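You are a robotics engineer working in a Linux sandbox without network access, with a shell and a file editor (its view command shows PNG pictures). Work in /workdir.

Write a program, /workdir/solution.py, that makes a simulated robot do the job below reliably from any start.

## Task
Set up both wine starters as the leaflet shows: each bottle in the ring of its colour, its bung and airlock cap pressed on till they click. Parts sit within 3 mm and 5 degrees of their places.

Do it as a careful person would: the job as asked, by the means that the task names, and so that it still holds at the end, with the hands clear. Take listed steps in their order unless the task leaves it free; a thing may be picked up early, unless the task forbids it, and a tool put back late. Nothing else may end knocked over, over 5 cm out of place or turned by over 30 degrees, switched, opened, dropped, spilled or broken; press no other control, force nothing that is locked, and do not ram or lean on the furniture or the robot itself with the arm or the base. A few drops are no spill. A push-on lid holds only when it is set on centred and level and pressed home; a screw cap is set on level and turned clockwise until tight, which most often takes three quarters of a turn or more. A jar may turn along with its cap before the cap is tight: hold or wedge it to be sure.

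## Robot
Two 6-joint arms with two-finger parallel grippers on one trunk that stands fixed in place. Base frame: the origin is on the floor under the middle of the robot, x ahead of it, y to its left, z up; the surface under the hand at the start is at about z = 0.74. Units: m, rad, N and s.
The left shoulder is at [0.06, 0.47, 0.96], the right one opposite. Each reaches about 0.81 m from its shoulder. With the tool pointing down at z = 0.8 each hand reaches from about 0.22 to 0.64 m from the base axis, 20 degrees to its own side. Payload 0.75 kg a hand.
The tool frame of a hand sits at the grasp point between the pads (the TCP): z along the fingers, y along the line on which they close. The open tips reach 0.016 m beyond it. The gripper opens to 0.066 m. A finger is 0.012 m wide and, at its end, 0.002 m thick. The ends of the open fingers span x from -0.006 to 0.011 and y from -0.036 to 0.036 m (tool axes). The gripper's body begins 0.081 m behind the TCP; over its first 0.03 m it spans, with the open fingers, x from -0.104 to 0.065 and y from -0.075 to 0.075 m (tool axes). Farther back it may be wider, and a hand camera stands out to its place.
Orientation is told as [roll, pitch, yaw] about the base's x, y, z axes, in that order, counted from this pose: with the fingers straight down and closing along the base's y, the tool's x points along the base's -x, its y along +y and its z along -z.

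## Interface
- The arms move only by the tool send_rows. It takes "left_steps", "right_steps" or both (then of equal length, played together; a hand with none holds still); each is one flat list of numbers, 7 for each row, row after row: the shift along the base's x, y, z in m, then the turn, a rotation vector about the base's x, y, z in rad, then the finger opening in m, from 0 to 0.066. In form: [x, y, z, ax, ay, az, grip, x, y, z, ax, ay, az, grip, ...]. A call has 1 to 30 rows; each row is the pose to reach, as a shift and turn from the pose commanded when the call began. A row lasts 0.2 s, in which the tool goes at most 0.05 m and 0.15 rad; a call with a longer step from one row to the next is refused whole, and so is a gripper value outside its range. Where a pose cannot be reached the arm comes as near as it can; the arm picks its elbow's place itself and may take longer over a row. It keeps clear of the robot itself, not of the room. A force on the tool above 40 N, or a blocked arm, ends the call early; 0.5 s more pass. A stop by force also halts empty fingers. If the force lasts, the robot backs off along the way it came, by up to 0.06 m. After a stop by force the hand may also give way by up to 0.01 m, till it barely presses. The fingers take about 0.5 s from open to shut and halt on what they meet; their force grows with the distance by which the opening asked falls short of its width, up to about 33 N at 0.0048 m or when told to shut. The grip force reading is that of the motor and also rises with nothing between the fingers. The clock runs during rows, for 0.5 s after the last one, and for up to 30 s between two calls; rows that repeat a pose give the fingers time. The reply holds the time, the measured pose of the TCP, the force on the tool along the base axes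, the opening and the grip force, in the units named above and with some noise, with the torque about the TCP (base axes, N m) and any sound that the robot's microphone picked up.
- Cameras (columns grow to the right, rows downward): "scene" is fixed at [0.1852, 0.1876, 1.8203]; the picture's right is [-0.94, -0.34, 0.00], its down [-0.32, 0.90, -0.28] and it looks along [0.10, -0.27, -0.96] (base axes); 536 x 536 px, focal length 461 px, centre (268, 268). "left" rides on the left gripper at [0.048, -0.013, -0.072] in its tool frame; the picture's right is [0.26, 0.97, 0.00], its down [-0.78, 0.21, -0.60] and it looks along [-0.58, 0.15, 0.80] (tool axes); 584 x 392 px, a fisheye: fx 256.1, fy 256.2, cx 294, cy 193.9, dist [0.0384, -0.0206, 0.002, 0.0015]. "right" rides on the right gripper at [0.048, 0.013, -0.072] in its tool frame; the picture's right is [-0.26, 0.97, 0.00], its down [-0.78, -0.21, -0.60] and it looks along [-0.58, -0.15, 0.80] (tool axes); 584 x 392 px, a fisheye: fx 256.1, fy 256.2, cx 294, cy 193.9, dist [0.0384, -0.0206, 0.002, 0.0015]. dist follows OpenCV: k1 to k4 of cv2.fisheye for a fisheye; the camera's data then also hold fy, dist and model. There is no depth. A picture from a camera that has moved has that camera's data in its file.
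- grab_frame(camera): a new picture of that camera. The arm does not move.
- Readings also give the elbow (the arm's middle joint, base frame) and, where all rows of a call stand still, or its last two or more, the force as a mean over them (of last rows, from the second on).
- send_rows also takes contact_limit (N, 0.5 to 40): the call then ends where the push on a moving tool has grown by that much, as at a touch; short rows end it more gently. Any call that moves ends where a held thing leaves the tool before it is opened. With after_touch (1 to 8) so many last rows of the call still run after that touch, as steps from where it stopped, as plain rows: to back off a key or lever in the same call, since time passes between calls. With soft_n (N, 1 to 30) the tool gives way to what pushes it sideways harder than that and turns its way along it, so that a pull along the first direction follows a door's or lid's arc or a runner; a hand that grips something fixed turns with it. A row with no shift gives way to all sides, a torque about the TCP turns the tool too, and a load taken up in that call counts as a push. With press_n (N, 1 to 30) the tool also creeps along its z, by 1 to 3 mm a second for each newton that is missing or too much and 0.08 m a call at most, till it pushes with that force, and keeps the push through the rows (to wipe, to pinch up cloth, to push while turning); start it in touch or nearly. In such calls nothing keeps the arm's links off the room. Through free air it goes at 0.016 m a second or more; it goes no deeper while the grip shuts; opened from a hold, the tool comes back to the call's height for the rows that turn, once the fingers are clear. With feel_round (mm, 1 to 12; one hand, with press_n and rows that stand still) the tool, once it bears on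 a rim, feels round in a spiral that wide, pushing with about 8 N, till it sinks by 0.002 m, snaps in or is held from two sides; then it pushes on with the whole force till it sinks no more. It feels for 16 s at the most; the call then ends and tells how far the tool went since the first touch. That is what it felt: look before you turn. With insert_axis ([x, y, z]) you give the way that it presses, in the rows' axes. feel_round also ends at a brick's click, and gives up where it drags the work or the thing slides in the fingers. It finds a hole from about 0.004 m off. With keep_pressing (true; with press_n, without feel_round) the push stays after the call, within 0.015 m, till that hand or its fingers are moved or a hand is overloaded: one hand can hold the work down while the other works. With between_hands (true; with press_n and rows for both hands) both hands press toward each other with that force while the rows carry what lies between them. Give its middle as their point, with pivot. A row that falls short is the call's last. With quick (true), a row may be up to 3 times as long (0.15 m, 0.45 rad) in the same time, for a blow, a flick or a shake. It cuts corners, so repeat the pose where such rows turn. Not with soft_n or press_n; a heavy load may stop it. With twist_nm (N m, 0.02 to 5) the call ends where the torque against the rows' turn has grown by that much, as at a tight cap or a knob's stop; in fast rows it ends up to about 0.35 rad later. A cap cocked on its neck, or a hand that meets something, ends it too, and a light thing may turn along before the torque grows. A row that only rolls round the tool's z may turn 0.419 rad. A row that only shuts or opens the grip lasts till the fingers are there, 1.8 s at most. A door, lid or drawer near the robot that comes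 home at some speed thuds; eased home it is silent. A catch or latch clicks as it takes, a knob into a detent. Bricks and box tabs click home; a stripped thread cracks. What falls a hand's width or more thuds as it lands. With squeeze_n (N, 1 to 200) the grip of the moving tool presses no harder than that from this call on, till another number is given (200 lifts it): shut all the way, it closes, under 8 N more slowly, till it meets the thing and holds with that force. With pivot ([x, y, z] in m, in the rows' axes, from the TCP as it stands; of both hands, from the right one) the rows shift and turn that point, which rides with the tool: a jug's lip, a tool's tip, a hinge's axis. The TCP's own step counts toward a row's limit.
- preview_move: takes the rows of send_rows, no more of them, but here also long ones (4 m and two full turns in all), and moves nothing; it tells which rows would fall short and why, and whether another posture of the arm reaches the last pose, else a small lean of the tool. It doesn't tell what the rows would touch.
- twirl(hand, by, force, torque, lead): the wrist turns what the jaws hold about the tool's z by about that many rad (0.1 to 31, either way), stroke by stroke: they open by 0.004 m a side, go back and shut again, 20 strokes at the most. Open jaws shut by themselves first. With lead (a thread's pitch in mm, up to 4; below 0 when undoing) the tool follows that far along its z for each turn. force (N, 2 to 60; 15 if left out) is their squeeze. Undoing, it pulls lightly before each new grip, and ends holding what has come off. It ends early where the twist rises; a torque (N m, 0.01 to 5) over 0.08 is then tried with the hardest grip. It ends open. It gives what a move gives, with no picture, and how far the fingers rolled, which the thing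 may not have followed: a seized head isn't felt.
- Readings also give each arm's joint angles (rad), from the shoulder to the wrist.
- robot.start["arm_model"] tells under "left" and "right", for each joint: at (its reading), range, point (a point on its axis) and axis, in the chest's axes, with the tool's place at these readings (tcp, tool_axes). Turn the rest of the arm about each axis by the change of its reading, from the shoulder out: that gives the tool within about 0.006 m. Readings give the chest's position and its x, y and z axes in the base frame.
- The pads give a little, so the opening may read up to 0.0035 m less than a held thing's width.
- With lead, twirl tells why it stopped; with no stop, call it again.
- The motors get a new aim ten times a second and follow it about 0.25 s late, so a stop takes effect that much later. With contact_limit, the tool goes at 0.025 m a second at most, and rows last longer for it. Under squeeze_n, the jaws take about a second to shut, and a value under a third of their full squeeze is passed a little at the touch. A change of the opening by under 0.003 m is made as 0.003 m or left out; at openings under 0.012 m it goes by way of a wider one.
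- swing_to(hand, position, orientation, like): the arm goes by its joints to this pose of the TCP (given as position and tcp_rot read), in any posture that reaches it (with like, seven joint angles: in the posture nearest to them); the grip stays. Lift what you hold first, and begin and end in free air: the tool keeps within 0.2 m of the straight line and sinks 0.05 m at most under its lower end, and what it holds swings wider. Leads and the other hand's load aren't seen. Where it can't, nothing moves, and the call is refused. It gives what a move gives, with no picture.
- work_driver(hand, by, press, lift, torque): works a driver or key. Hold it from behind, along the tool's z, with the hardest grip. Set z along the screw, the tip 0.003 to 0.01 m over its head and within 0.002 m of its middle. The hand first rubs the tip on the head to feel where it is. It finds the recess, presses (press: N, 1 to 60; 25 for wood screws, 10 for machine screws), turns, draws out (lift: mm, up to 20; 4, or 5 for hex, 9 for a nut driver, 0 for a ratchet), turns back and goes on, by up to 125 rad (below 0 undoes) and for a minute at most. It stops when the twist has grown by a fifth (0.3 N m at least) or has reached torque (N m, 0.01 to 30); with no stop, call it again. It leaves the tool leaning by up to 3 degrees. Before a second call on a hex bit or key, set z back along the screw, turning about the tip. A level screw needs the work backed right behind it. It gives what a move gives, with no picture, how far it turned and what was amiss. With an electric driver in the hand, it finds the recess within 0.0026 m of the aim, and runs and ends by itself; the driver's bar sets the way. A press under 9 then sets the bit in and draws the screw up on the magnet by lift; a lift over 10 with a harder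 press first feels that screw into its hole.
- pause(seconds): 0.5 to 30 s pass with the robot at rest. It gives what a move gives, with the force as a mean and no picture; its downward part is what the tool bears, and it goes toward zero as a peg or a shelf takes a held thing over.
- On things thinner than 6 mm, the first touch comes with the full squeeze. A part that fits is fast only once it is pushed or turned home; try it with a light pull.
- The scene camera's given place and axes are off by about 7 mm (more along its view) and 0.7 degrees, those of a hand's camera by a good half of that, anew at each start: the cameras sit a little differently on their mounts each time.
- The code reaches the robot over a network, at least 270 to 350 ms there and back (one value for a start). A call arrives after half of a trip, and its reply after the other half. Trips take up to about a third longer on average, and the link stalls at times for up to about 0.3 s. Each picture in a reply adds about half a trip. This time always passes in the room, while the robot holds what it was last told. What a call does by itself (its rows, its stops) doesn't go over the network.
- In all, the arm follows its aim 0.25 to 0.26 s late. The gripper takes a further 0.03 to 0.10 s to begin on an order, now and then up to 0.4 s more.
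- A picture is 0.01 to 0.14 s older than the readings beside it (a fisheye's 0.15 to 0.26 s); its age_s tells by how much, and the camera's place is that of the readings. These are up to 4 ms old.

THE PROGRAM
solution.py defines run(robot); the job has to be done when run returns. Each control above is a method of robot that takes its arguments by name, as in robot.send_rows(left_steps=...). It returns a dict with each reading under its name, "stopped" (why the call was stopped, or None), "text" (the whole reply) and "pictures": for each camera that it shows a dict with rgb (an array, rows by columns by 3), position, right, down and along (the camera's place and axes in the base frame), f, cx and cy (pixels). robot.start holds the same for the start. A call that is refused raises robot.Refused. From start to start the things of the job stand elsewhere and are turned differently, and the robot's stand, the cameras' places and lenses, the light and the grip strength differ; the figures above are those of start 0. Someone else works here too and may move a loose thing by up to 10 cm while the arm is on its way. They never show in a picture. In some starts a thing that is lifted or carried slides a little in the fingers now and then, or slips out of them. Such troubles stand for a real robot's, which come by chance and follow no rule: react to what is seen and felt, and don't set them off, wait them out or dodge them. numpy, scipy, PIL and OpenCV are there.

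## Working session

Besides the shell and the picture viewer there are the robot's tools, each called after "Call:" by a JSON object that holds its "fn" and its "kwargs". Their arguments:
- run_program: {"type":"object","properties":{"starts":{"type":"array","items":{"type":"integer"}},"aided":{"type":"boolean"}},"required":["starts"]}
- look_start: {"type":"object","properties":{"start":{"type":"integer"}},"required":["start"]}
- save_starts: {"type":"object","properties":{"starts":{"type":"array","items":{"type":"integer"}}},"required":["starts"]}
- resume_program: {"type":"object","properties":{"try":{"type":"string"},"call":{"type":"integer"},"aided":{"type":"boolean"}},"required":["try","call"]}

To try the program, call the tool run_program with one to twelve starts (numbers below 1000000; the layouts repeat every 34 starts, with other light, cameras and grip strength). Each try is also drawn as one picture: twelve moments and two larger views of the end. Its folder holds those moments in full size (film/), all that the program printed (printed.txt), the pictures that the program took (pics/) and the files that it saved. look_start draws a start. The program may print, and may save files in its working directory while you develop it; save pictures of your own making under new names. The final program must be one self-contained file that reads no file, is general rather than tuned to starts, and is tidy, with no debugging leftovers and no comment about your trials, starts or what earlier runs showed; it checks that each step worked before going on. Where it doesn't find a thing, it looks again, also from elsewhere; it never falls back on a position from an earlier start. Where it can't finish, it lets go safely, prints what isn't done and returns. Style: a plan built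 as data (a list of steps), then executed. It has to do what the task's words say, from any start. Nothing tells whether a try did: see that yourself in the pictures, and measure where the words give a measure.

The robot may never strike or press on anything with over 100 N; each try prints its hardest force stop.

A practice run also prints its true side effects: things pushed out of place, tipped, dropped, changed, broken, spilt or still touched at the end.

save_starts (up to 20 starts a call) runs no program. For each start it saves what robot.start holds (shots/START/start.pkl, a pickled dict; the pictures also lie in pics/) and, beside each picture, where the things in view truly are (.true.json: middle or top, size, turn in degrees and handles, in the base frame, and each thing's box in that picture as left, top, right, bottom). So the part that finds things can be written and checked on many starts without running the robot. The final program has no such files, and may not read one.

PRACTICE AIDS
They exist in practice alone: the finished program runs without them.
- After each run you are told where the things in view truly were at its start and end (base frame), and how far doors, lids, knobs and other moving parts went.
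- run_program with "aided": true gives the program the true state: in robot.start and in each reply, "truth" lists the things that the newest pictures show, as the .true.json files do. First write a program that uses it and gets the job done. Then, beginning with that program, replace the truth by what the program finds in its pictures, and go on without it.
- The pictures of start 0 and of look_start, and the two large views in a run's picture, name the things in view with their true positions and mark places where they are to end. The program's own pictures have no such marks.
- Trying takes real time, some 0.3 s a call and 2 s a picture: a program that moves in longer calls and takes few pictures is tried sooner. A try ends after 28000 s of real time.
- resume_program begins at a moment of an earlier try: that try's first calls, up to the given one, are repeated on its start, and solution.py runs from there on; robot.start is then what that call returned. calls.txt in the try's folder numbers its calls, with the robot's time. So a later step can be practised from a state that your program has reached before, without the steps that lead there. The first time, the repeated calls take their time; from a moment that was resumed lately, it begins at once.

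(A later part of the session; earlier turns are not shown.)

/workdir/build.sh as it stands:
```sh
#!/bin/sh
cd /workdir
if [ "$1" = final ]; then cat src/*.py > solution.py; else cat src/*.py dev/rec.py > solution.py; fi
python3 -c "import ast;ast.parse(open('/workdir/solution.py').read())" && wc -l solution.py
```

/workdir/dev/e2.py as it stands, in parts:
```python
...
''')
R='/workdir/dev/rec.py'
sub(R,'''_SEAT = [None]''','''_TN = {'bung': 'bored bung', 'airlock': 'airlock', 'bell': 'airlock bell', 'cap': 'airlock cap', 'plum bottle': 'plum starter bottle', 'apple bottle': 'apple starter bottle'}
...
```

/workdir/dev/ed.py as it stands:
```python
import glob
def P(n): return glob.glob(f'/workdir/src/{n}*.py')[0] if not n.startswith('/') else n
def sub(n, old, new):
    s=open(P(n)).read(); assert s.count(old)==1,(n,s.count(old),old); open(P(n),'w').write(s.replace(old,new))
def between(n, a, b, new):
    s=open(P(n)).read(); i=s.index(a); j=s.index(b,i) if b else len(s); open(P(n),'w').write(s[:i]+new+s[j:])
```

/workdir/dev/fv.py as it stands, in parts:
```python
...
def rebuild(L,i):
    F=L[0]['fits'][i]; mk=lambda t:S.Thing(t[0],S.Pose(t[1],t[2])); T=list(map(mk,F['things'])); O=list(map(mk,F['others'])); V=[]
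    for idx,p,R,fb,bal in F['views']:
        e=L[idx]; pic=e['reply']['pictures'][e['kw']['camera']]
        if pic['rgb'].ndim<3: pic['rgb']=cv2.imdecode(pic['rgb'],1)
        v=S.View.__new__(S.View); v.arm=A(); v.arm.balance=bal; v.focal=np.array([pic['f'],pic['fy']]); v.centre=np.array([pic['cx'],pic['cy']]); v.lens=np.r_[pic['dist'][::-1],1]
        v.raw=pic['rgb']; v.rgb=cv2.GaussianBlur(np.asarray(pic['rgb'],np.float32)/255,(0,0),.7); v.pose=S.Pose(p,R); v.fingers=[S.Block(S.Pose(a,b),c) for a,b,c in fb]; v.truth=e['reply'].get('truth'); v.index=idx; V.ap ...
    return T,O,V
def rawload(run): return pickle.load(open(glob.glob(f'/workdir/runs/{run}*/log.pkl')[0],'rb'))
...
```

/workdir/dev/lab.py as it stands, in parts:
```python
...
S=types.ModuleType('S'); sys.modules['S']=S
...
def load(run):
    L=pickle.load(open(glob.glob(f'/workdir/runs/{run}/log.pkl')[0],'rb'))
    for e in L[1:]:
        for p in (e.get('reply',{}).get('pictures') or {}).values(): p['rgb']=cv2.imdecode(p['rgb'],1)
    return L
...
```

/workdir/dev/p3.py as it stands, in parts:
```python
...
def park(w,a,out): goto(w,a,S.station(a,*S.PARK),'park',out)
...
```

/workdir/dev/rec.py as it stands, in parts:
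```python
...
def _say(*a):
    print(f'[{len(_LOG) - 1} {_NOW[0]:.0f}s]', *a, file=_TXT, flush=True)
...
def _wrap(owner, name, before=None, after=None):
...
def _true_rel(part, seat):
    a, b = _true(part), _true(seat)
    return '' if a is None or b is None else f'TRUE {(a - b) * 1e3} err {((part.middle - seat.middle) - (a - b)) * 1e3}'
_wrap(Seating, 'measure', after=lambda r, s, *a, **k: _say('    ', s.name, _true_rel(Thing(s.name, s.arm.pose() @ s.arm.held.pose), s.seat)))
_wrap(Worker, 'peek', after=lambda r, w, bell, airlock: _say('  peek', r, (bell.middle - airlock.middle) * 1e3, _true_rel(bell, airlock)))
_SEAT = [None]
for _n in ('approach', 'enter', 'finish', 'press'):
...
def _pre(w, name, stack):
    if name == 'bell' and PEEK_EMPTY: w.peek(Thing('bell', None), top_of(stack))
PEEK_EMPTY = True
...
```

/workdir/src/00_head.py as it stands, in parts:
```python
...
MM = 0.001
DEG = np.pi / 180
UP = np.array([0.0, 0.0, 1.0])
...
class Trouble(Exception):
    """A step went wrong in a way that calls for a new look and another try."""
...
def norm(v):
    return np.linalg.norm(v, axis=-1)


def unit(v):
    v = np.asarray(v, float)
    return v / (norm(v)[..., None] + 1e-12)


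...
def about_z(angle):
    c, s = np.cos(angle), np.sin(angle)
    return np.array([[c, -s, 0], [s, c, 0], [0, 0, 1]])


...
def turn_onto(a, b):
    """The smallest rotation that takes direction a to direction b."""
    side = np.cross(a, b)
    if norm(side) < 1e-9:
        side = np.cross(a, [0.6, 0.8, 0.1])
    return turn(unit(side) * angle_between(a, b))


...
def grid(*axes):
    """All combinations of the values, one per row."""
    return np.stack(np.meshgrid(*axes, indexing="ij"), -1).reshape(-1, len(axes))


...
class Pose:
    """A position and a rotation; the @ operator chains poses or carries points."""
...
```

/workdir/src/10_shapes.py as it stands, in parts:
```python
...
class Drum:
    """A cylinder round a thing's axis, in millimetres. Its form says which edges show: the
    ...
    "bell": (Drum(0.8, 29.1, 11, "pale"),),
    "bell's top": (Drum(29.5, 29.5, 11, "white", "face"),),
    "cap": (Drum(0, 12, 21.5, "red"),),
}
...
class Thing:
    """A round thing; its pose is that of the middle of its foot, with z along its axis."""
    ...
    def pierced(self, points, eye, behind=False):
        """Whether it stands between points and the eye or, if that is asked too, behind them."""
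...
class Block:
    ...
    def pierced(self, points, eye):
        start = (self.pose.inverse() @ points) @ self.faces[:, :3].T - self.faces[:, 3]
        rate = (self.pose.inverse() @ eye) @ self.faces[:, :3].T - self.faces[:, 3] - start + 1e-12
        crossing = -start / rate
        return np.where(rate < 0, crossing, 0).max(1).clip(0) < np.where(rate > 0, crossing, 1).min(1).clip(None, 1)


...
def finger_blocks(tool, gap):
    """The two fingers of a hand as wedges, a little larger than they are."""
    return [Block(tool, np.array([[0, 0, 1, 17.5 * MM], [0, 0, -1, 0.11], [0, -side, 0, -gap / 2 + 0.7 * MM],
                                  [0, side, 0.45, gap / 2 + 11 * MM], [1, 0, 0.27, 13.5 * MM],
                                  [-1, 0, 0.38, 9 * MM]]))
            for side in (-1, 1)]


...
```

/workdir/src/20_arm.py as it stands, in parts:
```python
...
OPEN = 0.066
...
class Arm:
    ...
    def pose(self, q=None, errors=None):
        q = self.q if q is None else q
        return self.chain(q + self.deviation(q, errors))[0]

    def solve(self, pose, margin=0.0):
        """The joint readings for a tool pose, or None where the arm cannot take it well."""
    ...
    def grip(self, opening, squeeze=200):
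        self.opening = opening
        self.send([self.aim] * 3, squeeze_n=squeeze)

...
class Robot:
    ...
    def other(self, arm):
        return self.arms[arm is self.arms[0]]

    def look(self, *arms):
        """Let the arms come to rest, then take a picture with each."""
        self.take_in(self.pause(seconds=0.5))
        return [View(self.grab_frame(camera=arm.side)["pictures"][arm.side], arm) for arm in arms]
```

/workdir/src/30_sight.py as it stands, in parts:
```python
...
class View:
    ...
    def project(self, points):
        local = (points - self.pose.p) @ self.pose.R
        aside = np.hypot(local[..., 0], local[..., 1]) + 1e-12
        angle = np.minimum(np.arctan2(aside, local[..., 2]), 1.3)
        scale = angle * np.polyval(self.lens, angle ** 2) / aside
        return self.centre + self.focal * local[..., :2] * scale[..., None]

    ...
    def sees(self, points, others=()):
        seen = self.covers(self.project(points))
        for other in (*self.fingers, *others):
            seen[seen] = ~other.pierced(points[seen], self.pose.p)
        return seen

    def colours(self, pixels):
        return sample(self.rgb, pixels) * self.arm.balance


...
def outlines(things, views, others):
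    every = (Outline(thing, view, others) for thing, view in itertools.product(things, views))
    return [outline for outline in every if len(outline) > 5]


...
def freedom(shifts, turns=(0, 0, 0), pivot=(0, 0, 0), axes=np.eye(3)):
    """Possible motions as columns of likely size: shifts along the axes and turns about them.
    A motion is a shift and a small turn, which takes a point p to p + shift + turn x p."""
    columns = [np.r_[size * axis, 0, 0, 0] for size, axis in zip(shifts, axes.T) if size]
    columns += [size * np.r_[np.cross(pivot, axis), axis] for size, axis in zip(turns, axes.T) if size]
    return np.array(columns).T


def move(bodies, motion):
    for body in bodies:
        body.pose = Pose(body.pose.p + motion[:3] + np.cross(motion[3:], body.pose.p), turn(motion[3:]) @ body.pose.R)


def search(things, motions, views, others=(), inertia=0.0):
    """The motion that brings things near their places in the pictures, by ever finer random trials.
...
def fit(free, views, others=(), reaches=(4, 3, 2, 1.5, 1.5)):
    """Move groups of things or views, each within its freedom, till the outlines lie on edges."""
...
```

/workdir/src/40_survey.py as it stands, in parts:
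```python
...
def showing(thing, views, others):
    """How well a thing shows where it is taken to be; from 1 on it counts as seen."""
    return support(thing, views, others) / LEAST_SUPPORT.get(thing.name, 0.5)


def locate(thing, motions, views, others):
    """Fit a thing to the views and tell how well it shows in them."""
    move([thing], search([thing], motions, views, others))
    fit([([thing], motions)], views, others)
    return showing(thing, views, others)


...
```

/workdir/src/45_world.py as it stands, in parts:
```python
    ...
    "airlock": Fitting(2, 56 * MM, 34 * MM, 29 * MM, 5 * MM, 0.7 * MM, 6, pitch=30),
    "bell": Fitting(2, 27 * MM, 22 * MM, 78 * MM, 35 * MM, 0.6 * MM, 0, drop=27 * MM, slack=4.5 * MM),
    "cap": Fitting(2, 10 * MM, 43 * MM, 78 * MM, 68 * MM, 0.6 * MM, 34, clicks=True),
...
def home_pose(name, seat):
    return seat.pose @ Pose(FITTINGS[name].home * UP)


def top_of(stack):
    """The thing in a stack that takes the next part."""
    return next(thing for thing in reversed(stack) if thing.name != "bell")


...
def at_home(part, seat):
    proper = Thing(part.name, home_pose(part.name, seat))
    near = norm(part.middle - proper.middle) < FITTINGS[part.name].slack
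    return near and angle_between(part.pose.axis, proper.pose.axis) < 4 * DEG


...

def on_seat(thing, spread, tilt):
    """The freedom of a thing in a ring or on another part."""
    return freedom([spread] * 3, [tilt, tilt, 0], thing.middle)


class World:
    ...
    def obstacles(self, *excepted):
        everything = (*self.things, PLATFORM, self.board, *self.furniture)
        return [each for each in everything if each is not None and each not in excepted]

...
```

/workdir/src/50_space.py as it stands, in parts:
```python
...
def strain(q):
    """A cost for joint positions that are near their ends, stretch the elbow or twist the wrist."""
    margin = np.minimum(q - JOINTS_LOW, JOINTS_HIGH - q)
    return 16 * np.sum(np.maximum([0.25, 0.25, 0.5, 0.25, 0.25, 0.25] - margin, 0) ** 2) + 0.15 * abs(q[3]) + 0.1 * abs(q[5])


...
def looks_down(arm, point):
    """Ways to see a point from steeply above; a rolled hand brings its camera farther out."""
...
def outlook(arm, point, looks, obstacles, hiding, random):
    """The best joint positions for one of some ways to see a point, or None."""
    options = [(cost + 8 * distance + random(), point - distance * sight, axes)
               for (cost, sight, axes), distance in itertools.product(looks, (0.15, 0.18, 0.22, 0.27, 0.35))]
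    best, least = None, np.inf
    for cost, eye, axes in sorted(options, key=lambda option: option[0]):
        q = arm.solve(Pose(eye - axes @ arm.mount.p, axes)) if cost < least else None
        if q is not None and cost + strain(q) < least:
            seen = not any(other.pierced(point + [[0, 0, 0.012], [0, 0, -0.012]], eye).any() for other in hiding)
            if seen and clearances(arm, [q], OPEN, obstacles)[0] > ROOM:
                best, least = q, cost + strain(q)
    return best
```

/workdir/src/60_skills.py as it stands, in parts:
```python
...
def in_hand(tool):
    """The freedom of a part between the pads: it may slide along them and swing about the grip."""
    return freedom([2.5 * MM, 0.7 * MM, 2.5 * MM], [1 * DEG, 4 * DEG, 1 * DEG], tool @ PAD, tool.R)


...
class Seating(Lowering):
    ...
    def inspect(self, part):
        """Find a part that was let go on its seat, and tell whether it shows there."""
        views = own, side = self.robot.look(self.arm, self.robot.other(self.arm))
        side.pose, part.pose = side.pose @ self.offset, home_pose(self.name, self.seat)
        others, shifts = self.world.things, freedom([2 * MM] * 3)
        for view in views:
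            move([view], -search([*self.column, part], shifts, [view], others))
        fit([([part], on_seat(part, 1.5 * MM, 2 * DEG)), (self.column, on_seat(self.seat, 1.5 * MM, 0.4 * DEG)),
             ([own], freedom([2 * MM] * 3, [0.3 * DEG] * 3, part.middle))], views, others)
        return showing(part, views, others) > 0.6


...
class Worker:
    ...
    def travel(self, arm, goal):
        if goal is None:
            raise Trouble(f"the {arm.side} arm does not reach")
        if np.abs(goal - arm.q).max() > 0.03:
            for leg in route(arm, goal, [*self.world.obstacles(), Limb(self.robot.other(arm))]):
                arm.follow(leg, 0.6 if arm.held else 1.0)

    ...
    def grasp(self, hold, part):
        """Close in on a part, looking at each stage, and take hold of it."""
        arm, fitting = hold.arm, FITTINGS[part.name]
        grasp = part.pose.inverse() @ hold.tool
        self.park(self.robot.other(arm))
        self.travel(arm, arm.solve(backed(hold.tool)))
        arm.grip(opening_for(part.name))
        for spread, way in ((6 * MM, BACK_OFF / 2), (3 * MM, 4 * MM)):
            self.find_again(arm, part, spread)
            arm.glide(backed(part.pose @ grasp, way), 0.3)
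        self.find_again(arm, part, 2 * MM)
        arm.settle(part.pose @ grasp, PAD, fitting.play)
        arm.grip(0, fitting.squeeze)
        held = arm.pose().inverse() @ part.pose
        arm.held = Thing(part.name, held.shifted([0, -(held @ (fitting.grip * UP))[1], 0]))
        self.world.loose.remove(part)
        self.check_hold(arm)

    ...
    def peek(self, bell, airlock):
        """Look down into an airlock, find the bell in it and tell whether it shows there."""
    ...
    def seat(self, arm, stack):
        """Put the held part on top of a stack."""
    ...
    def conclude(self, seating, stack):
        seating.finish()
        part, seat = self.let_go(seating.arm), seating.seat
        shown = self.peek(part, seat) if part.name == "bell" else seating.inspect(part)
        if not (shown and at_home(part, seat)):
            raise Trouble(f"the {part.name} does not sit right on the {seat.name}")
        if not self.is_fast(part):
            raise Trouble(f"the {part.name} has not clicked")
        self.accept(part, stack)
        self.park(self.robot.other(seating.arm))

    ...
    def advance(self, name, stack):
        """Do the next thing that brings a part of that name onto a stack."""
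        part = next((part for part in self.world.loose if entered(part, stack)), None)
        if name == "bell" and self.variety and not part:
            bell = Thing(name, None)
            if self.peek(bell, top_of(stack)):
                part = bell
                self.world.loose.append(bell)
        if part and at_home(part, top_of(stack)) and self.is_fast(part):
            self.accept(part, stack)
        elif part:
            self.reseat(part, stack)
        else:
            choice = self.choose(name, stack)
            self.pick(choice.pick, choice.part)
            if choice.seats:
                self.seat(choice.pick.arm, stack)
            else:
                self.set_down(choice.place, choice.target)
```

View /workdir/v/m1.png

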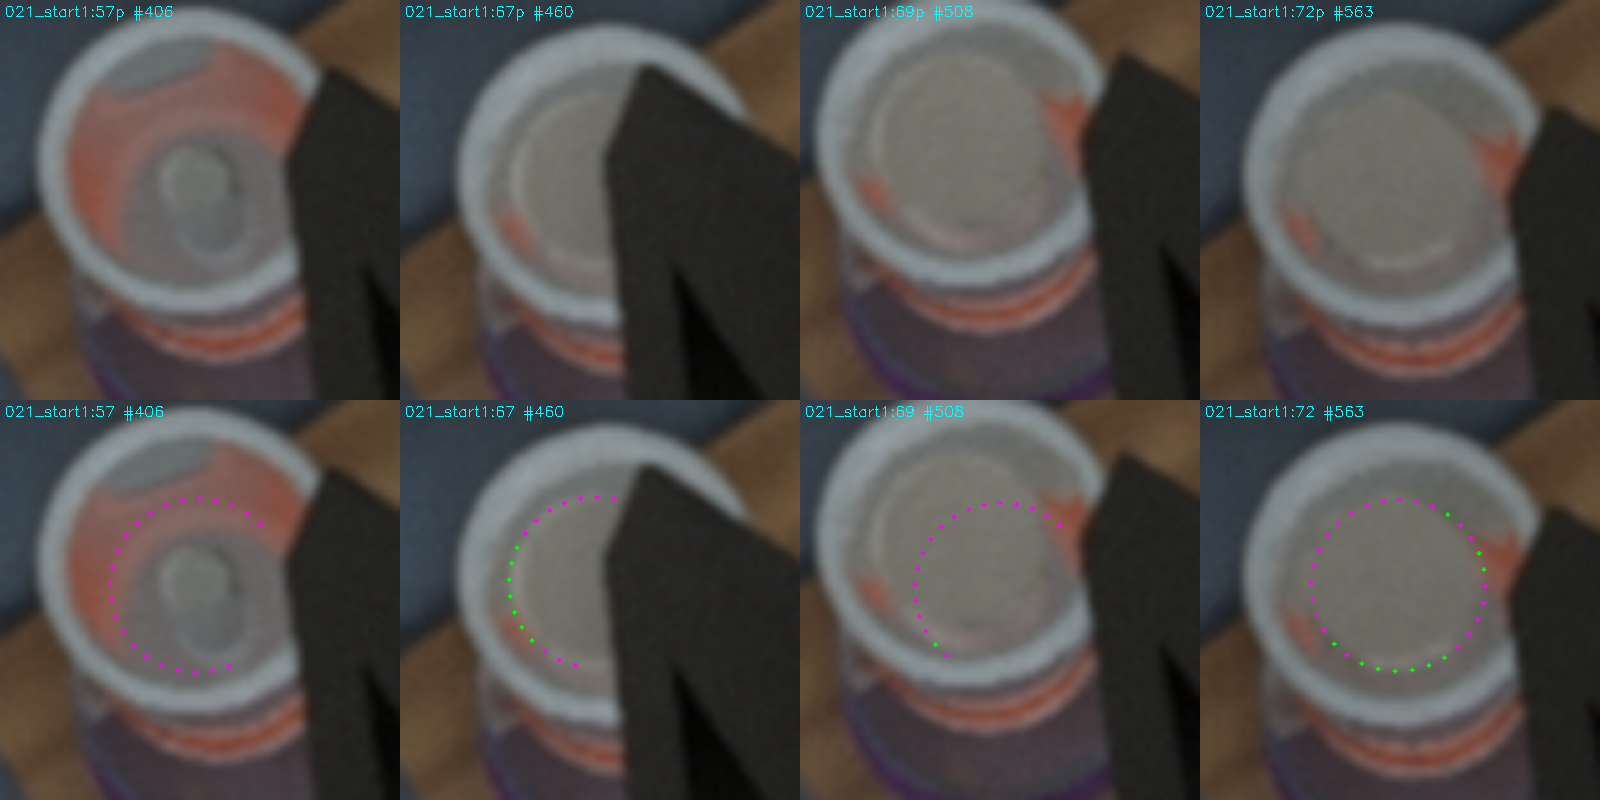

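View /workdir/v/m.png

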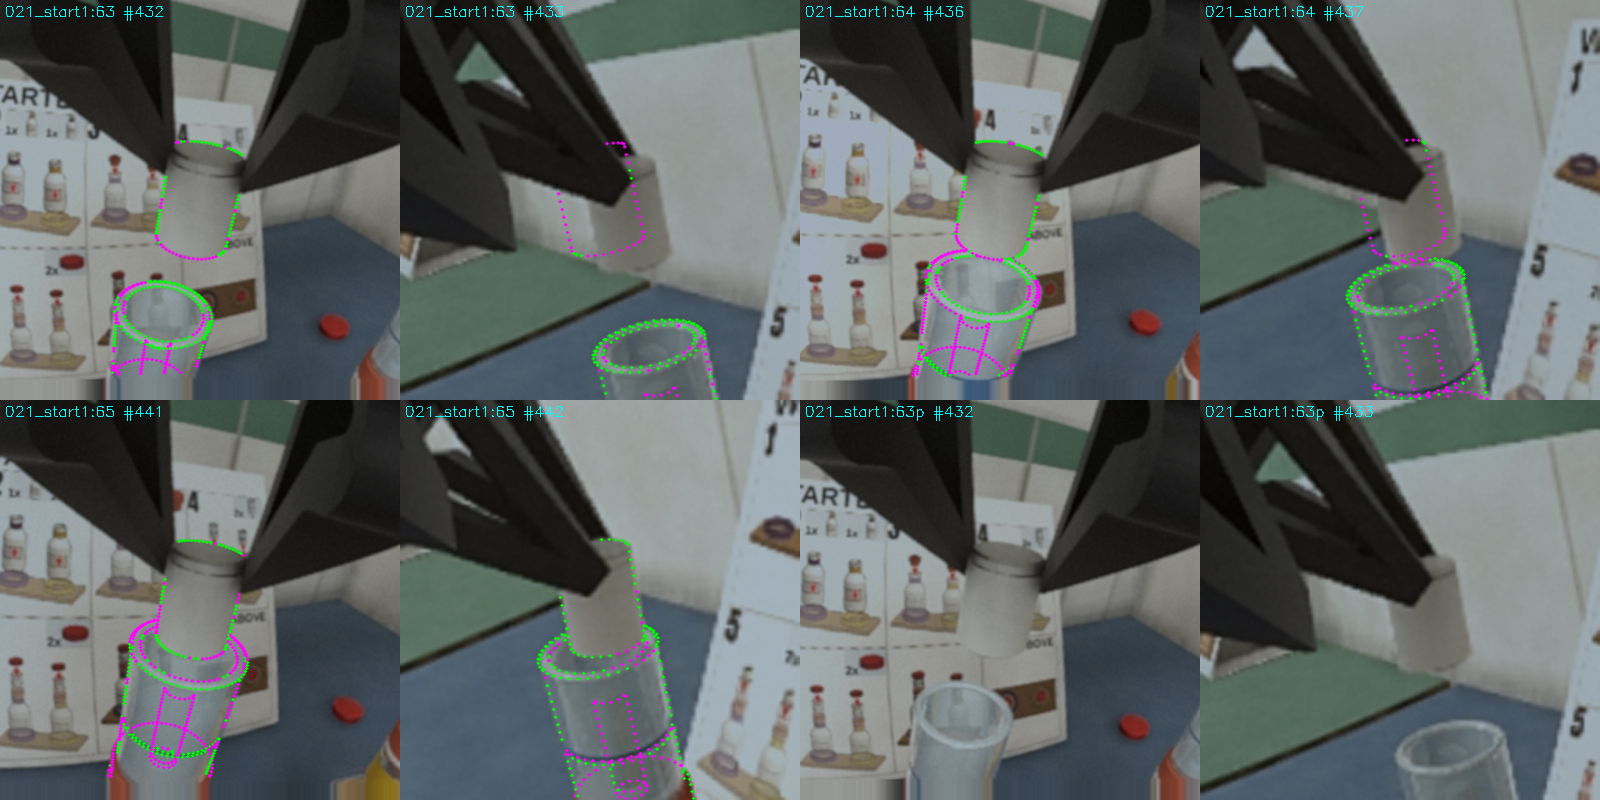

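```bash
cd /workdir/dev; cat > q1.py <<'EOF'
from fv import *
for run,a,b,side in(('021_start2',116,127,'left'),('020_start2',268,276,'right')):
    L=rawload(run)
    for i in range(a,b):
        e=L[i]; r=e.get('reply',{})
        if side+'_position' in r:
            st=e['kw'].get(side+'_steps'); print(i,e['name'],r['time_s'],r[side+'_position'],r[side+'_tcp_rot'],r[side+'_force'],r[side+'_finger_gap'],r[side+'_gripper_force'],len(st)//7 if st else '',np.array(st[-7:])*1e3 if st else '',{k:v for k,v in e['kw'].items() if 'steps' not in k and k not in('position','orientation','like')})
    print([ (t['name'],t['centre'],t['tilt'],t['yaw']) for t in L[b-1]['reply'].get('truth') or []])
EOF
python3 q1.py; grep -l "left the tool" ../runs/*/calls.txt ../runs/*/trace.txt; python3 - <<'EOF'
import pickle
s=pickle.load(open('/workdir/shots/0/start.pkl','rb')); print(s['arm_model']['left']['range'], s['arm_model']['right']['range'])
EOF
```

```text
116 send_rows 208.8 [0.4108, 0.372, 0.8788] [-0.077, -0.726, -2.028] [7.6, 0.3, -3.4] 0.0609 0.0 2 [  1.76   2.37   5.44   9.04 -23.33   4.09  61.  ] {}
117 send_rows 210.6 [0.4106, 0.3723, 0.8785] [-0.079, -0.722, -2.028] [6.6, 0.5, -0.6] 0.0383 30.6 3 [0. 0. 0. 0. 0. 0. 0.] {'squeeze_n': 200}
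118 pause 211.9 [0.4106, 0.3723, 0.8785] [-0.079, -0.722, -2.028] [5.7, -0.3, 0.2] 0.0383 31.0   {'seconds': 0.5}
120 send_rows 215.1 [0.4112, 0.3723, 0.9215] [-0.081, -0.726, -2.032] [1.2, 0.1, -11.4] 0.0383 31.4 9 [  3.18  -1.4   52.38  -6.2  -19.78   3.49   0.  ] {}
121 pause 216.5 [0.4113, 0.3723, 0.9219] [-0.079, -0.726, -2.032] [2.1, 0.2, -11.3] 0.0383 30.9   {'seconds': 0.5}
123 send_rows 220.5 [0.4134, 0.3698, 1.0395] [-0.059, -0.726, -2.03] [-3.3, 0.8, -1.4] 0.0 24.4 14 [ -1.33  -3.27 181.88 -12.85  20.77  14.52   0.  ] {}
124 swing_to 221.5 [0.4135, 0.3696, 1.0398] [-0.059, -0.728, -2.031] [7.6, 1.3, 0.8] 0.0 24.4   {'hand': 'left'}
125 send_rows 222.8 [0.4138, 0.3696, 1.0397] [-0.058, -0.726, -2.032] [1.5, 0.1, 0.5] 0.0 24.3 2 [ 0.69  0.78 -4.18  5.17  7.3   1.98  0.  ] {}
126 send_rows 224.6 [0.4138, 0.3696, 1.0397] [-0.056, -0.726, -2.032] [4.0, 0.0, 1.1] 0.0609 0.0 3 [ 0.  0.  0.  0.  0.  0. 61.] {'squeeze_n': 200}
[('bottle board', [0.449, -0.038, 0.756], 0, -90.0), ('plum starter bottle', [0.452, 0.032, 0.833], 0, -37.0), ('airlock', [0.384, -0.244, 0.779], 0, -25.0), ('airlock bell', [0.295, -0.277, 0.755], 0, -5.0), ('apple starter bottle', [0.306, 0.395, 0.771], 92, -116.0), ('airlock', [0.236, -0.252, 0.779], 0, 113.0), ('airlock bell', [0.277, -0.144, 0.755], 0, 39.0), ('bored bung', [0.603, 0.137, 0.754], 0, -8.0), ('airlock cap', [0.396, -0.359, 0.746], 0, 20.0), ('bored bung', [0.29, 0.129, 0.754], 0, 67.0), ('airlock cap', [0.41, -0.446, 0.746], 0, 136.0), ('drilled block', [0.485, -0.325, 0.754], 0, -90.0)]
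268 send_rows 464.2 [0.3818, -0.2464, 0.8037] [0.047, -0.553, 2.234] [2.3, 0.5, 3.3] 0.0577 0.0 2 [-0.67 -0.38 -1.68 -3.65 -0.66  2.43 56.  ] {}
269 send_rows 467.3 [0.3796, -0.2465, 0.802] [0.056, -0.554, 2.234] [1.3, -0.6, 3.1] 0.0345 8.5 3 [0. 0. 0. 0. 0. 0. 0.] {'squeeze_n': 8}
270 pause 468.6 [0.3795, -0.2464, 0.802] [0.056, -0.554, 2.234] [1.4, -1.5, 4.2] 0.0345 8.2   {'seconds': 0.5}
272 send_rows 472.2 [0.3798, -0.2464, 0.8454] [0.059, -0.551, 2.236] [2.1, 0.7, 0.6] 0.0212 0.1 9 [  4.47   0.58  53.01   3.02 -20.64  -5.47   0.  ] {}
273 swing_to 473.3 [0.3797, -0.2464, 0.8455] [0.061, -0.552, 2.234] [2.2, 0.4, -0.1] 0.0003 0.0   {'hand': 'right'}
274 send_rows 474.5 [0.3797, -0.2464, 0.8454] [0.059, -0.552, 2.234] [0.3, 1.1, 0.1] 0.0003 0.1 2 [-0.09  0.    0.06  0.06  0.4  -0.15  0.  ] {}
275 send_rows 476.3 [0.3808, -0.2466, 0.845] [0.056, -0.55, 2.234] [2.9, 1.0, -0.9] 0.0554 0.1 3 [ 0.  0.  0.  0.  0.  0. 56.] {'squeeze_n': 200}
[('bottle board', [0.449, -0.039, 0.756], 0, -90.0), ('plum starter bottle', [0.452, 0.031, 0.833], 0, -38.0), ('airlock', [0.382, -0.247, 0.779], 0, -32.0), ('airlock bell', [0.295, -0.277, 0.755], 0, -5.0), ('apple starter bottle', [0.452, -0.108, 0.833], 0, 47.0), ('airlock', [0.236, -0.252, 0.779], 0, 113.0), ('airlock bell', [0.277, -0.144, 0.755], 0, 39.0), ('bored bung', [0.452, 0.03, 0.911], 2, 2.0), ('airlock cap', [0.396, -0.359, 0.746], 0, 20.0), ('bored bung', [0.452, -0.108, 0.911], 2, 27.0), ('airlock cap', [0.41, -0.446, 0.746], 0, 136.0), ('drilled block', [0.485, -0.325, 0.754], 0, -90.0), ('starters leaflet', [0.784, -0.105, 0.873], 0, -90.0)]
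../runs/020_start2/trace.txt
../runs/021_start2/trace.txt
[[-3.05433, 3.05433], [-1.81514, 1.22173], [0.0, 0.0], [0.03491, 3.10669], [-3.05433, 3.05433], [-1.8326, 2.19911], [-3.05433, 3.05433]] [[-3.05433, 3.05433], [-1.81514, 1.22173], [0.0, 0.0], [0.03491, 3.10669], [-3.05433, 3.05433], [-1.8326, 2.19911], [-3.05433, 3.05433]]
```

```bash
cd /workdir/dev; cat > q2.py <<'EOF'
from fv import *
L=rawload('021_start1')
for i in (57,67,69,72):
    T,O,V=rebuild(L,i); v=V[0]; al=O[0]
    pts=al.pose@np.array([(r*np.cos(a),r*np.sin(a),65) for r in (7,9,11) for a in np.arange(0,360,10)*S.DEG])*1 if 0 else al.pose@(np.array([(r*np.cos(a),r*np.sin(a),65) for r in (6.5,8,9.5) for a in np.arange(0,360,10)*S.DEG])*1e-3)
    ok=v.sees(pts,[al]); c=v.colours(v.project(pts)[None])[0][ok]
    red=(c[:,0]-c[:,1])/c.mean(1); print(i,ok.mean().round(2),np.percentile(red,[10,30,50,70,90]),(red>.15).mean().round(2))
EOF
python3 q2.py; sed -n '/def measure/,/def approach/p;/def peek/,/def seat/p' ../src/60_skills.py
```

```text
57 0.79 [-0.02  0.04  0.14  0.24  0.29] 0.48
67 0.42 [0.01 0.01 0.01 0.02 0.02] 0.0
69 1.0 [0.01 0.01 0.01 0.02 0.04] 0.0
72 1.0 [0.01 0.01 0.01 0.02 0.03] 0.0
    def measure(self, spread):
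        """Fit the part, the column and the watching camera to a picture from each hand."""
        views = own, side = self.robot.look(self.arm, self.robot.other(self.arm))
        tool, seat, reckoned, shifts = self.arm.pose(), self.seat, side.pose, freedom([spread] * 3)
        side.pose = reckoned @ self.offset
        part = Thing(self.name, tool @ self.arm.held.pose)
        others, column, anchors = [*self.world.things, part], self.column, [part]
        move([part], search([part], in_hand(tool), [own], inertia=0.12))
        if sum(map(len, outlines(column, [own], others))) > 60:
            move(column, search(column, shifts, [own], others))
            anchors += column
        move([side], -search(anchors, shifts, [side], others))
        move(column, search(column, shifts, views, others))
        fit([([part], 0.4 * in_hand(tool)), (column, on_seat(seat, spread, 0.4 * DEG)),
             ([side], freedom([spread] * 3, [0.3 * DEG] * 3, part.middle))], views, others)
        if min(showing(thing, views, others) for thing in (part, seat)) < 0.6:
            raise Trouble(f"the {self.name} and the {seat.name} do not show as they should")
        self.offset, self.arm.held.pose = reckoned.inverse() @ side.pose, tool.inverse() @ part.pose

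    def approach(self):
    def peek(self, bell, airlock):
        """Look down into an airlock, find the bell in it and tell whether it shows there."""
        bell.pose, mouth = home_pose("bell", airlock), airlock.pose @ (airlock.height * UP)
        arm = min(self.arms, key=lambda arm: norm(arm.shoulder - mouth))
        self.park(self.robot.other(arm))
        self.travel(arm, outlook(arm, mouth, looks_down(arm, mouth), self.world.obstacles(), (), self.whim))
        views, shifts, top = self.robot.look(arm), freedom([3 * MM] * 3), Thing("bell's top", bell.pose)
        copy = replace(airlock)
        if locate(copy, shifts, views, ()) < 0.8:
            raise Trouble("the airlock does not show from above")
        move(views, np.r_[airlock.pose.p - copy.pose.p, 0, 0, 0])
        shown = locate(top, freedom([2 * MM, 2 * MM, 0]), views, [airlock])
        bell.pose = top.pose
        return shown > 1

    def seat(self, arm, stack):
```

```bash
cd /workdir/dev; cat > e4.py <<'EOF'
from ed import *
sub('10','''    "bell's top": (Drum(29.5, 29.5, 11, "white", "face"),),
''','')
between('60','''        others, column, anchors =''','''        fit([([part], 0.4''','''        others, column, slide = [*self.world.things, part], self.column, shifts
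        move([part], search([part], in_hand(tool), [own], inertia=0.12))
        if sum(map(len, outlines(column, [own], others))) > 60:
            # The own view leaves open only how far away the column is; the side view settles that.
            move(column, search(column, shifts, [own], others))
            slide = freedom([1 * MM, 1 * MM, spread + 1 * MM], axes=turn_onto(UP, unit(part.pose.p - own.pose.p)))
        move([side], -search(column, 1.3 * shifts, [side], others))
        move([side, *column], -search([part], slide, [side], others))
''')
sub('60','''        if min(showing(thing, views, others) for thing in (part, seat)) < 0.6:''','''        if min(showing(part, views, others), showing(part, [side], others), showing(seat, [side], others)) < 0.5:''')
between('60','    def peek(self, bell, airlock):','    def seat(self, arm, stack):','''    def peek(self, airlock):
        """Look down into an airlock and tell whether a bell hides its red floor."""
        mouth = airlock.pose @ (airlock.height * UP)
        arm, seen = min(self.arms, key=lambda arm: norm(arm.shoulder - mouth)), replace(airlock)
        self.park(self.robot.other(arm))
        self.travel(arm, outlook(arm, mouth, looks_down(arm, mouth), self.world.obstacles(), (), self.whim))
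        arm.grip(OPEN)
        view, = self.robot.look(arm)
        if locate(seen, freedom([3 * MM] * 3), [view], ()) < 0.8:
            raise Trouble("the airlock does not show from above")
        return red_under_bell(seen, view) < 0.08

''')
sub('60','''        shown = self.peek(part, seat) if part.name == "bell" else seating.inspect(part)
        if not (shown and at_home(part, seat)):''','''        if not (self.peek(seat) if part.name == "bell" else seating.inspect(part)):''')
sub('60','''        """Find a part that was let go on its seat, and tell whether it shows there."""''','''        """Whether a part that was let go shows at home on its seat."""''')
sub('60','''        return showing(part, views, others) > 0.6
''','''        return showing(part, views, others) > 0.6 and at_home(part, self.seat)
''')
between('60','''        if name == "bell" and self.variety and not part:''','''        if part and at_home''','''        if name == "bell" and self.variety and self.peek(top_of(stack)):
            part = part or Thing(name, home_pose(name, top_of(stack)))
''')
sub('60','''        self.world.loose.remove(part)
        stack.append(part)''','''        self.world.loose = [thing for thing in self.world.loose if thing is not part]
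        stack.append(part)''')
sub('45',''', drop=27 * MM, slack=4.5 * MM),''',''', drop=27 * MM),''')
sub('45','''def on_seat(''','''def red_under_bell(airlock, view):
    """The share of red that a view from above has where the top of a seated bell would be."""
    bell = Thing("bell", home_pose("bell", airlock))
    disc = np.array([about_z(angle) @ [radius, 0, bell.height]
                     for radius, angle in grid([7 * MM, 9.5 * MM], np.arange(0, 360, 10) * DEG)])
    offsets = grid(*[np.arange(-3, 4) * MM] * 2, [0])
    red, green, blue = view.colours(view.project(bell.pose @ (offsets[:, None] + disc))).T
    return (red - green > 0.04 * (red + green + blue)).mean(0).min()


def on_seat(''')
sub('50','''        q = arm.solve(Pose(eye - axes @ arm.mount.p, axes)) if cost < least else None
        if q is not None and cost + strain(q) < least:
            seen = not any(other.pierced(point + [[0, 0, 0.012], [0, 0, -0.012]], eye).any() for other in hiding)
''','''        tool = Pose(eye - axes @ arm.mount.p, axes)
        q = arm.solve(tool) if cost < least else None
        if q is not None and cost + strain(q) < least:
            around = point + 22 * MM * np.vstack([np.eye(3), -np.eye(3)])
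            seen = not any(other.pierced(around, eye).any() for other in (*hiding, *finger_blocks(tool, OPEN)))
''')
R='/workdir/dev/rec.py'
between(R,"_wrap(Worker, 'peek'","_SEAT = [None]",'''def _red(r, airlock, view):
    bell = Thing('bell', home_pose('bell', airlock)); _say('  peek red', round(float(r), 2), _true_rel(bell, airlock))
_wrap(_G, 'red_under_bell', after=_red)
''')
sub(R,"w.peek(Thing('bell', None), top_of(stack))","w.peek(top_of(stack))")
EOF
python3 e4.py; cat > q2.py <<'EOF'
from fv import *
L=rawload('021_start1')
for i in (57,67,69,72):
    F=L[0]['fits'][i]; F['things']=[]; T,O,V=rebuild(L,i); print(i,S.red_under_bell(O[0],V[0]))
EOF
python3 q2.py; (python3 p3.py 0 12 > o1.txt 2>&1 & python3 p3.py 13 25 > o2.txt 2>&1; wait); cat o1.txt o2.txt | grep -o '^[0-9]* \|pk[0-9d]*\|[a-z]*:NO[A-Z]*\|/[0-6][0-9]d[0-9]*\|d3[0-9]' | tr '\n' ' '; cd ..; ./build.sh
```

```text
57 0.08333333333333333
67 0.0
69 0.0
72 0.0
0  pk86d15 pk86d15 1  pk79d15 pk86d15 2  pk86d15 pk86d15 3  pk79d15 pk79d15 4  pk86d15 pk86d15 5  pk86d15 pk86d15 6  pk79d15 pk86d15 7  pk79d15 pk86d15 8  pk86d15 pk86d15 9  pk72d15 pk86d15 10  pk86d15 pk86d15 11  pk86d15 pk86d15 13  pk86d15 pk86d15 14  pk86d15 pk86d15 15  pk79d15 pk79d15 16  pk86d15 pk79d15 17  pk86d15 pk79d15 18  pk86d15 pk86d15 19  /69d23 /66d23 pk86d15 pk86d15 20  pk86d15 pk86d15 21  pk86d15 pk72d15 22  pk86d15 pk86d15 23  pk86d15 /67d27 pk79d15 /67d27 24  pk86d15 pk86d15 1935 solution.py
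```

```bash
cd /workdir/dev; cat > e5.py <<'EOF'
from ed import *
between('45','    disc = np.array([about_z','\n\ndef on_seat(','''    disc = [about_z(angle) @ [radius, 0, bell.height]
            for radius, angle in grid(np.arange(6, 10) * MM, np.arange(0, 360, 10) * DEG)]
    red, green, blue = view.colours(view.project(bell.pose @ disc)[None]).T
    return np.mean(red - green > 0.03 * (red + green + blue))
''')
sub('60','view) < 0.08','view) < 0.15')
EOF
python3 e5.py; python3 q2.py; cd ..; ./build.sh
```

```text
57 0.4166666666666667
67 0.0
69 0.0
72 0.0
1934 solution.py
```

Call:
{"fn": "run_program", "kwargs": {"starts": [1,0], "aided": true}}

```text
start 1: the program ran to its end; ended at 1077 s after 607 calls; force stops 0; side effects: none; picture: runs/022_start1/film.png
truly, at the start (base frame, m): bottle board middle [0.515, -0.031, 0.756], turned -110.0 degrees; plum starter bottle middle [0.42, 0.267, 0.819], turned -11.0 degrees; airlock middle [0.402, -0.28, 0.779], turned 32.0 degrees; airlock bell middle [0.286, -0.017, 0.755], turned 49.0 degrees; apple starter bottle middle [0.498, 0.403, 0.819], turned 25.0 degrees; airlock middle [0.238, -0.406, 0.779], turned 42.0 degrees; airlock bell middle [0.267, -0.077, 0.755], turned 79.0 degrees; bored bung middle [0.435, 0.169, 0.754], turned -88.0 degrees; airlock cap middle [0.253, -0.144, 0.746], turned 91.0 degrees; bored bung middle [0.328, 0.206, 0.754], turned 88.0 degrees; airlock cap middle [0.633, -0.305, 0.746], turned 149.0 degrees; drilled block middle [0.485, -0.275, 0.754], turned -90.0 degrees
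truly, at the end (base frame, m): bottle board middle [0.515, -0.032, 0.756], turned -110.0 degrees; plum starter bottle middle [0.542, 0.032, 0.833], turned 9.0 degrees; airlock middle [0.542, 0.032, 0.94], turned -78.0 degrees; airlock bell middle [0.544, 0.033, 0.951], turned 139.0 degrees; apple starter bottle middle [0.493, -0.1, 0.833], turned 87.0 degrees; airlock middle [0.493, -0.1, 0.94], turned -59.0 degrees; airlock bell middle [0.495, -0.099, 0.951], turned 0.0 degrees; bored bung middle [0.493, -0.1, 0.91], turned -26.0 degrees; airlock cap middle [0.542, 0.032, 0.976], turned 152.0 degrees; bored bung middle [0.542, 0.032, 0.911], turned -143.0 degrees; airlock cap middle [0.493, -0.1, 0.976], turned 140.0 degrees
Both wine starters are set up.

start 0: the program ran to its end; ended at 1006 s after 593 calls; force stops 0; side effects: none; picture: runs/022_start0/film.png
truly, at the start (base frame, m): bottle board middle [0.399, -0.058, 0.756], turned 28.0 degrees; plum starter bottle middle [0.449, 0.349, 0.819], turned 39.0 degrees; airlock middle [0.286, -0.234, 0.779], turned -111.0 degrees; airlock bell middle [0.464, 0.117, 0.755], turned 177.0 degrees; apple starter bottle middle [0.409, 0.231, 0.819], turned -175.0 degrees; airlock middle [0.464, -0.456, 0.758], turned 16.0 degrees; airlock bell middle [0.345, -0.317, 0.755], turned -178.0 degrees; bored bung middle [0.233, 0.11, 0.754], turned 120.0 degrees; airlock cap middle [0.269, -0.4, 0.746], turned -110.0 degrees; bored bung middle [0.606, 0.184, 0.754], turned 100.0 degrees; airlock cap middle [0.625, -0.126, 0.746], turned 101.0 degrees; drilled block middle [0.45, -0.309, 0.754], turned -76.0 degrees
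truly, at the end (base frame, m): bottle board middle [0.399, -0.058, 0.756], turned 28.0 degrees; plum starter bottle middle [0.335, -0.087, 0.833], turned -11.0 degrees; airlock middle [0.458, -0.022, 0.94], turned -172.0 degrees; airlock bell middle [0.459, -0.023, 0.951], turned -153.0 degrees; apple starter bottle middle [0.458, -0.022, 0.833], turned 175.0 degrees; airlock middle [0.335, -0.087, 0.94], turned 105.0 degrees; airlock bell middle [0.336, -0.087, 0.951], turned -58.0 degrees; bored bung middle [0.335, -0.087, 0.911], turned -120.0 degrees; airlock cap middle [0.335, -0.087, 0.976], turned 31.0 degrees; bored bung middle [0.458, -0.022, 0.911], turned 98.0 degrees; airlock cap middle [0.458, -0.023, 0.976], turned 92.0 degrees; drilled block middle [0.45, -0.309, 0.754], turned -76.0 degrees
Both wine starters are set up.
```

```bash
cd /workdir; for r in 022_start1 022_start0; do grep 'peek red\|bell TRUE\|cap TRUE\|TROUBLE\|!!\|home?' runs/$r/trace.txt | cut -c1-130; done; grep -v 'before\|step miss' runs/022_start1/trace.txt | grep -m1 -A62 'PICK cap' | cut -c1-170
```

```text
[103 175s]   home? plum bottle [-0.9  0.5 -1.7] tilt0.1
[156 267s]   home? apple bottle [ 0.9  2.4 -3.1] tilt0.4
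[206 359s]    !! {'heard': 'snap'}
[212 367s]   home? bung [-0.3  0.1  0.4] tilt1.1
[263 451s]    !! {'heard': 'snap'}
[269 459s]   home? bung [-0.2  0.1  0.5] tilt0.1
[321 556s]   home? airlock [ 0.3 -0.8  1.3] tilt1.9
[382 658s]   home? airlock [ 0.1 -0.   1.4] tilt0.9
[388 678s]   peek red 0.53 
[415 732s]      bell TRUE [ 2. -1. 83.] err [ 0.4  0.5 -0. ]
[419 737s]      bell TRUE [ 2.  0. 66.] err [-0.5  0.3 -0.7]
[424 742s]      bell TRUE [ 2. -1. 58.] err [-1.3  1.2 -0.8]
[445 780s]   peek red 0.0 TRUE [ 2.  0. 11.] err [-1.9  0.1 -0.5]
[450 796s]   peek red 0.16 
[478 852s]      bell TRUE [ 4.  0. 79.] err [-0.   0.6  0.3]
[482 856s]      bell TRUE [ 1.  0. 67.] err [ 0.6  0.8 -0. ]
[487 861s]      bell TRUE [-1.  1. 57.] err [ 0.5 -0.2 -0. ]
[505 897s]   peek red 0.0 TRUE [ 1.  0. 11.] err [-0.9  0.1 -0.5]
[530 948s]      cap TRUE [ 0.  1. 83.] err [-0.2  0.1  1.6]
[534 953s]      cap TRUE [ 1.  0. 58.] err [-1.   0.1  0.5]
[538 957s]      cap TRUE [ 0.  0. 50.] err [-0.5  0.8  0.7]
[548 971s]    !! {'heard': 'snap'}
[554 978s]   home? cap [-0.6  0.  -0.3] tilt1.4
[579 1033s]      cap TRUE [ 0.  1. 80.] err [0.6 0.3 1.3]
[583 1038s]      cap TRUE [-1.  0. 59.] err [0.6 0.5 0.2]
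[588 1043s]      cap TRUE [ 0.  0. 50.] err [ 0.3  0.5 -0.3]
[599 1058s]    !! {'heard': 'snap'}
[605 1066s]   home? cap [-0.1  0.1 -0.5] tilt1.7
[106 183s]   home? plum bottle [ 0.5  0.7 -1.8] tilt0.5
[154 256s]   home? apple bottle [-0.3 -0.2 -1. ] tilt0.6
[200 337s]    !! {'heard': 'snap'}
[206 344s]   home? bung [-0.2  0.3  0.1] tilt0.7
[251 415s]    !! {'heard': 'snap'}
[257 423s]   home? bung [-0.4  0.1  0.1] tilt0.5
[318 526s]   home? airlock [-0.1 -0.2  1.2] tilt1.7
[374 622s]   home? airlock [ 0.5 -0.  -0.9] tilt0.6
[379 636s]   peek red 0.44 
[404 684s]      bell TRUE [ 4. -2. 81.] err [-0.2 -0.7  1. ]
[408 689s]      bell TRUE [ 2.  1. 66.] err [-0.2  0.   0.1]
[415 696s]      bell TRUE [ 0.  0. 58.] err [ 0.6  0.3 -0.2]
[433 730s]   peek red 0.0 TRUE [ 1.  0. 11.] err [-0.9 -0.  -0.5]
[437 736s]   peek red 0.43 
[461 783s]      bell TRUE [ 0. -1. 80.] err [0.2 1.2 0.8]
[465 787s]      bell TRUE [ 1.  0. 66.] err [0.5 0.5 0.4]
[471 793s]      bell TRUE [ 1. -1. 56.] err [-0.3  0.7  0.4]
[485 822s]   peek red 0.0 TRUE [ 1. -1. 11.] err [-0.9  0.9 -0.5]
[510 877s]      cap TRUE [ 1.  0. 82.] err [0.4 0.3 0.6]
[514 882s]      cap TRUE [ 1. -1. 58.] err [0.1 0.9 0.2]
[520 888s]      cap TRUE [ 0.  0. 50.] err [ 1.   0.6 -1.8]
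[533 905s]    !! {'heard': 'snap'}
[539 913s]   home? cap [ 0.1  0.5 -0.7] tilt1.3
[567 965s]      cap TRUE [ 1. -1. 80.] err [0.6 0.3 1.2]
[571 970s]      cap TRUE [ 2. -2. 60.] err [0.9 0.9 0.6]
[576 975s]      cap TRUE [ 0. -1. 48.] err [ 0.4  1.1 -0.1]
[585 987s]    !! {'heard': 'snap'}
[591 995s]   home? cap [-0.   0.1 -0.6] tilt1.2
[505 897s] PICK cap left cost 1.2 pitch 44 [ 255.3 -144.5  741. ]
[510 912s]     fit 74 cap:2.0
[510 912s]   found [ 257.  -147.3  740.1] tilt0.9
[513 916s]     fit 75 cap:2.0
[513 916s]   found [ 256.9 -147.2  740.2] tilt1.0
[516 920s]     fit 76 cap:1.7
[516 920s]   found [ 257.1 -147.9  740.4] tilt0.2
[521 928s]     fit 77 cap:1.7
[521 928s]   hold pad-on-part h9.7 r0.7 tilt0.2 gap42.0
[524 932s]     fit 78 cap:1.8
[524 932s]   hold pad-on-part h9.4 r1.3 tilt0.1 gap42.0
[524 932s]   seat
[526 942s]   watch
[527 947s]   approach
[530 948s]     fit 79 cap:1.8/2.0 plum bottle:0.0/0.0 bung:0.0/0.0 airlock:1.4/1.8 bell:0.3/0.0
[530 948s]   measure [ -1.4   1.4 117.6] ang0.4 pad-on-part h9.9 r0.5 tilt0.8 gap42.0 seat tilt0.8 offset [-4.4  0.3  0.4]
[530 948s]      cap TRUE [ 0.  1. 83.] err [-0.2  0.1  1.6]
[534 953s]     fit 80 cap:2.0/2.0 plum bottle:0.0/0.0 bung:0.2/0.0 airlock:1.2/1.8 bell:0.5/0.0
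[534 953s]   measure [-0.   0.6 91.5] ang1.2 pad-on-part h9.8 r0.7 tilt0.9 gap42.0 seat tilt0.6 offset [-3.6  0.6  1.4]
[534 953s]      cap TRUE [ 1.  0. 58.] err [-1.   0.1  0.5]
[534 953s]   enter
[535 956s]       step [-0.5  0.3 84. ] ang0.9 load 0 fz 3 gap 42.0
[538 957s]     fit 81 cap:1.8/1.9 plum bottle:0.1/0.0 bung:0.0/0.0 airlock:1.2/1.6 bell:0.4/0.0
[538 957s]   measure [-0.6  0.9 83.7] ang1.0 pad-on-part h9.8 r0.7 tilt1.1 gap42.0 seat tilt0.1 offset [-4.2  0.3  1.2]
[538 957s]      cap TRUE [ 0.  0. 50.] err [-0.5  0.8  0.7]
[539 960s]       step [-0.4  0.7 79.1] ang1.4 load 0 fz -1 gap 42.0
[540 961s]       step [-0.2  0.3 79.7] ang1.2 load 0 fz -4 gap 42.0
[541 962s]       step [ 0.6  0.9 77.9] ang1.0 load 0 fz 3 gap 42.0
[542 963s]       step [-0.1 -0.8 76.9] ang0.8 load 0 fz 5 gap 42.0
[543 964s]       step [-0.2  0.2 72.3] ang0.9 load 0 fz 4 gap 41.8
[543 964s]   finish
[544 966s]   press
[545 967s]       step [ 0.4  0.1 71.2] ang0.8 load 0 fz 4 gap 41.4
[546 968s]       step [ 0.9 -0.6 70.5] ang0.5 load -3 fz 8 gap 41.4
[547 970s]       step [ 0.9 -0.2 69.9] ang0.6 load -6 fz 8 gap 41.4
[548 971s]    !! {'heard': 'snap'}
[548 971s]       step [-0.1  0.  69. ] ang0.9 load -9 fz 8 gap 41.4
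[548 971s]   let_go
[554 978s]     fit 82 cap:0.3/1.8 plum bottle:1.4/0.0 bung:1.6/0.0 airlock:1.8/1.6 bell:0.0/0.0
[554 978s]   home? cap [-0.6  0.  -0.3] tilt1.4
[554 978s]   accept
[555 985s]   choose
[555 985s]   move cost 1.2 seats
[555 985s] PICK cap right cost 1.2 pitch 35 [ 635.2 -309.   740. ]
[560 997s]     fit 83 cap:2.0
[560 997s]   found [ 634.9 -308.   739.8] tilt1.3
[563 1002s]     fit 84 cap:2.0
[563 1002s]   found [ 634.9 -307.9  740.1] tilt1.8
[566 1006s]     fit 85 cap:1.9
[566 1006s]   found [ 635.  -307.5  740.4] tilt1.3
[570 1012s]     fit 86 cap:1.9
[570 1012s]   hold pad-on-part h10.6 r1.8 tilt1.5 gap42.0
[573 1016s]     fit 87 cap:2.0
[573 1016s]   hold pad-on-part h10.5 r2.0 tilt2.1 gap42.0
[573 1016s]   seat
[575 1026s]   watch
[576 1031s]   approach
[579 1033s]     fit 88 cap:1.9/1.5 apple bottle:0.0/1.6 bung:0.0/1.3 airlock:1.7/1.7 bell:0.4/0.0
[579 1033s]   measure [  0.3   0.6 114.3] ang0.2 pad-on-part h11.1 r1.3 tilt0.6 gap42.0 seat tilt0.5 offset [ 0.3 -2.1 -0.6]
[579 1033s]      cap TRUE [ 0.  1. 80.] err [0.6 0.3 1.3]
[583 1038s]     fit 89 cap:2.0/1.8 apple bottle:0.7/2.2 bung:0.3/1.4 airlock:1.5/1.6 bell:0.0/0.0
[583 1038s]   measure [-0.6  0.4 92.2] ang0.1 pad-on-part h11.0 r1.3 tilt0.2 gap42.0 seat tilt0.2 offset [ 0.6 -2.3 -1. ]
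[583 1038s]      cap TRUE [-1.  0. 59.] err [0.6 0.5 0.2]
```

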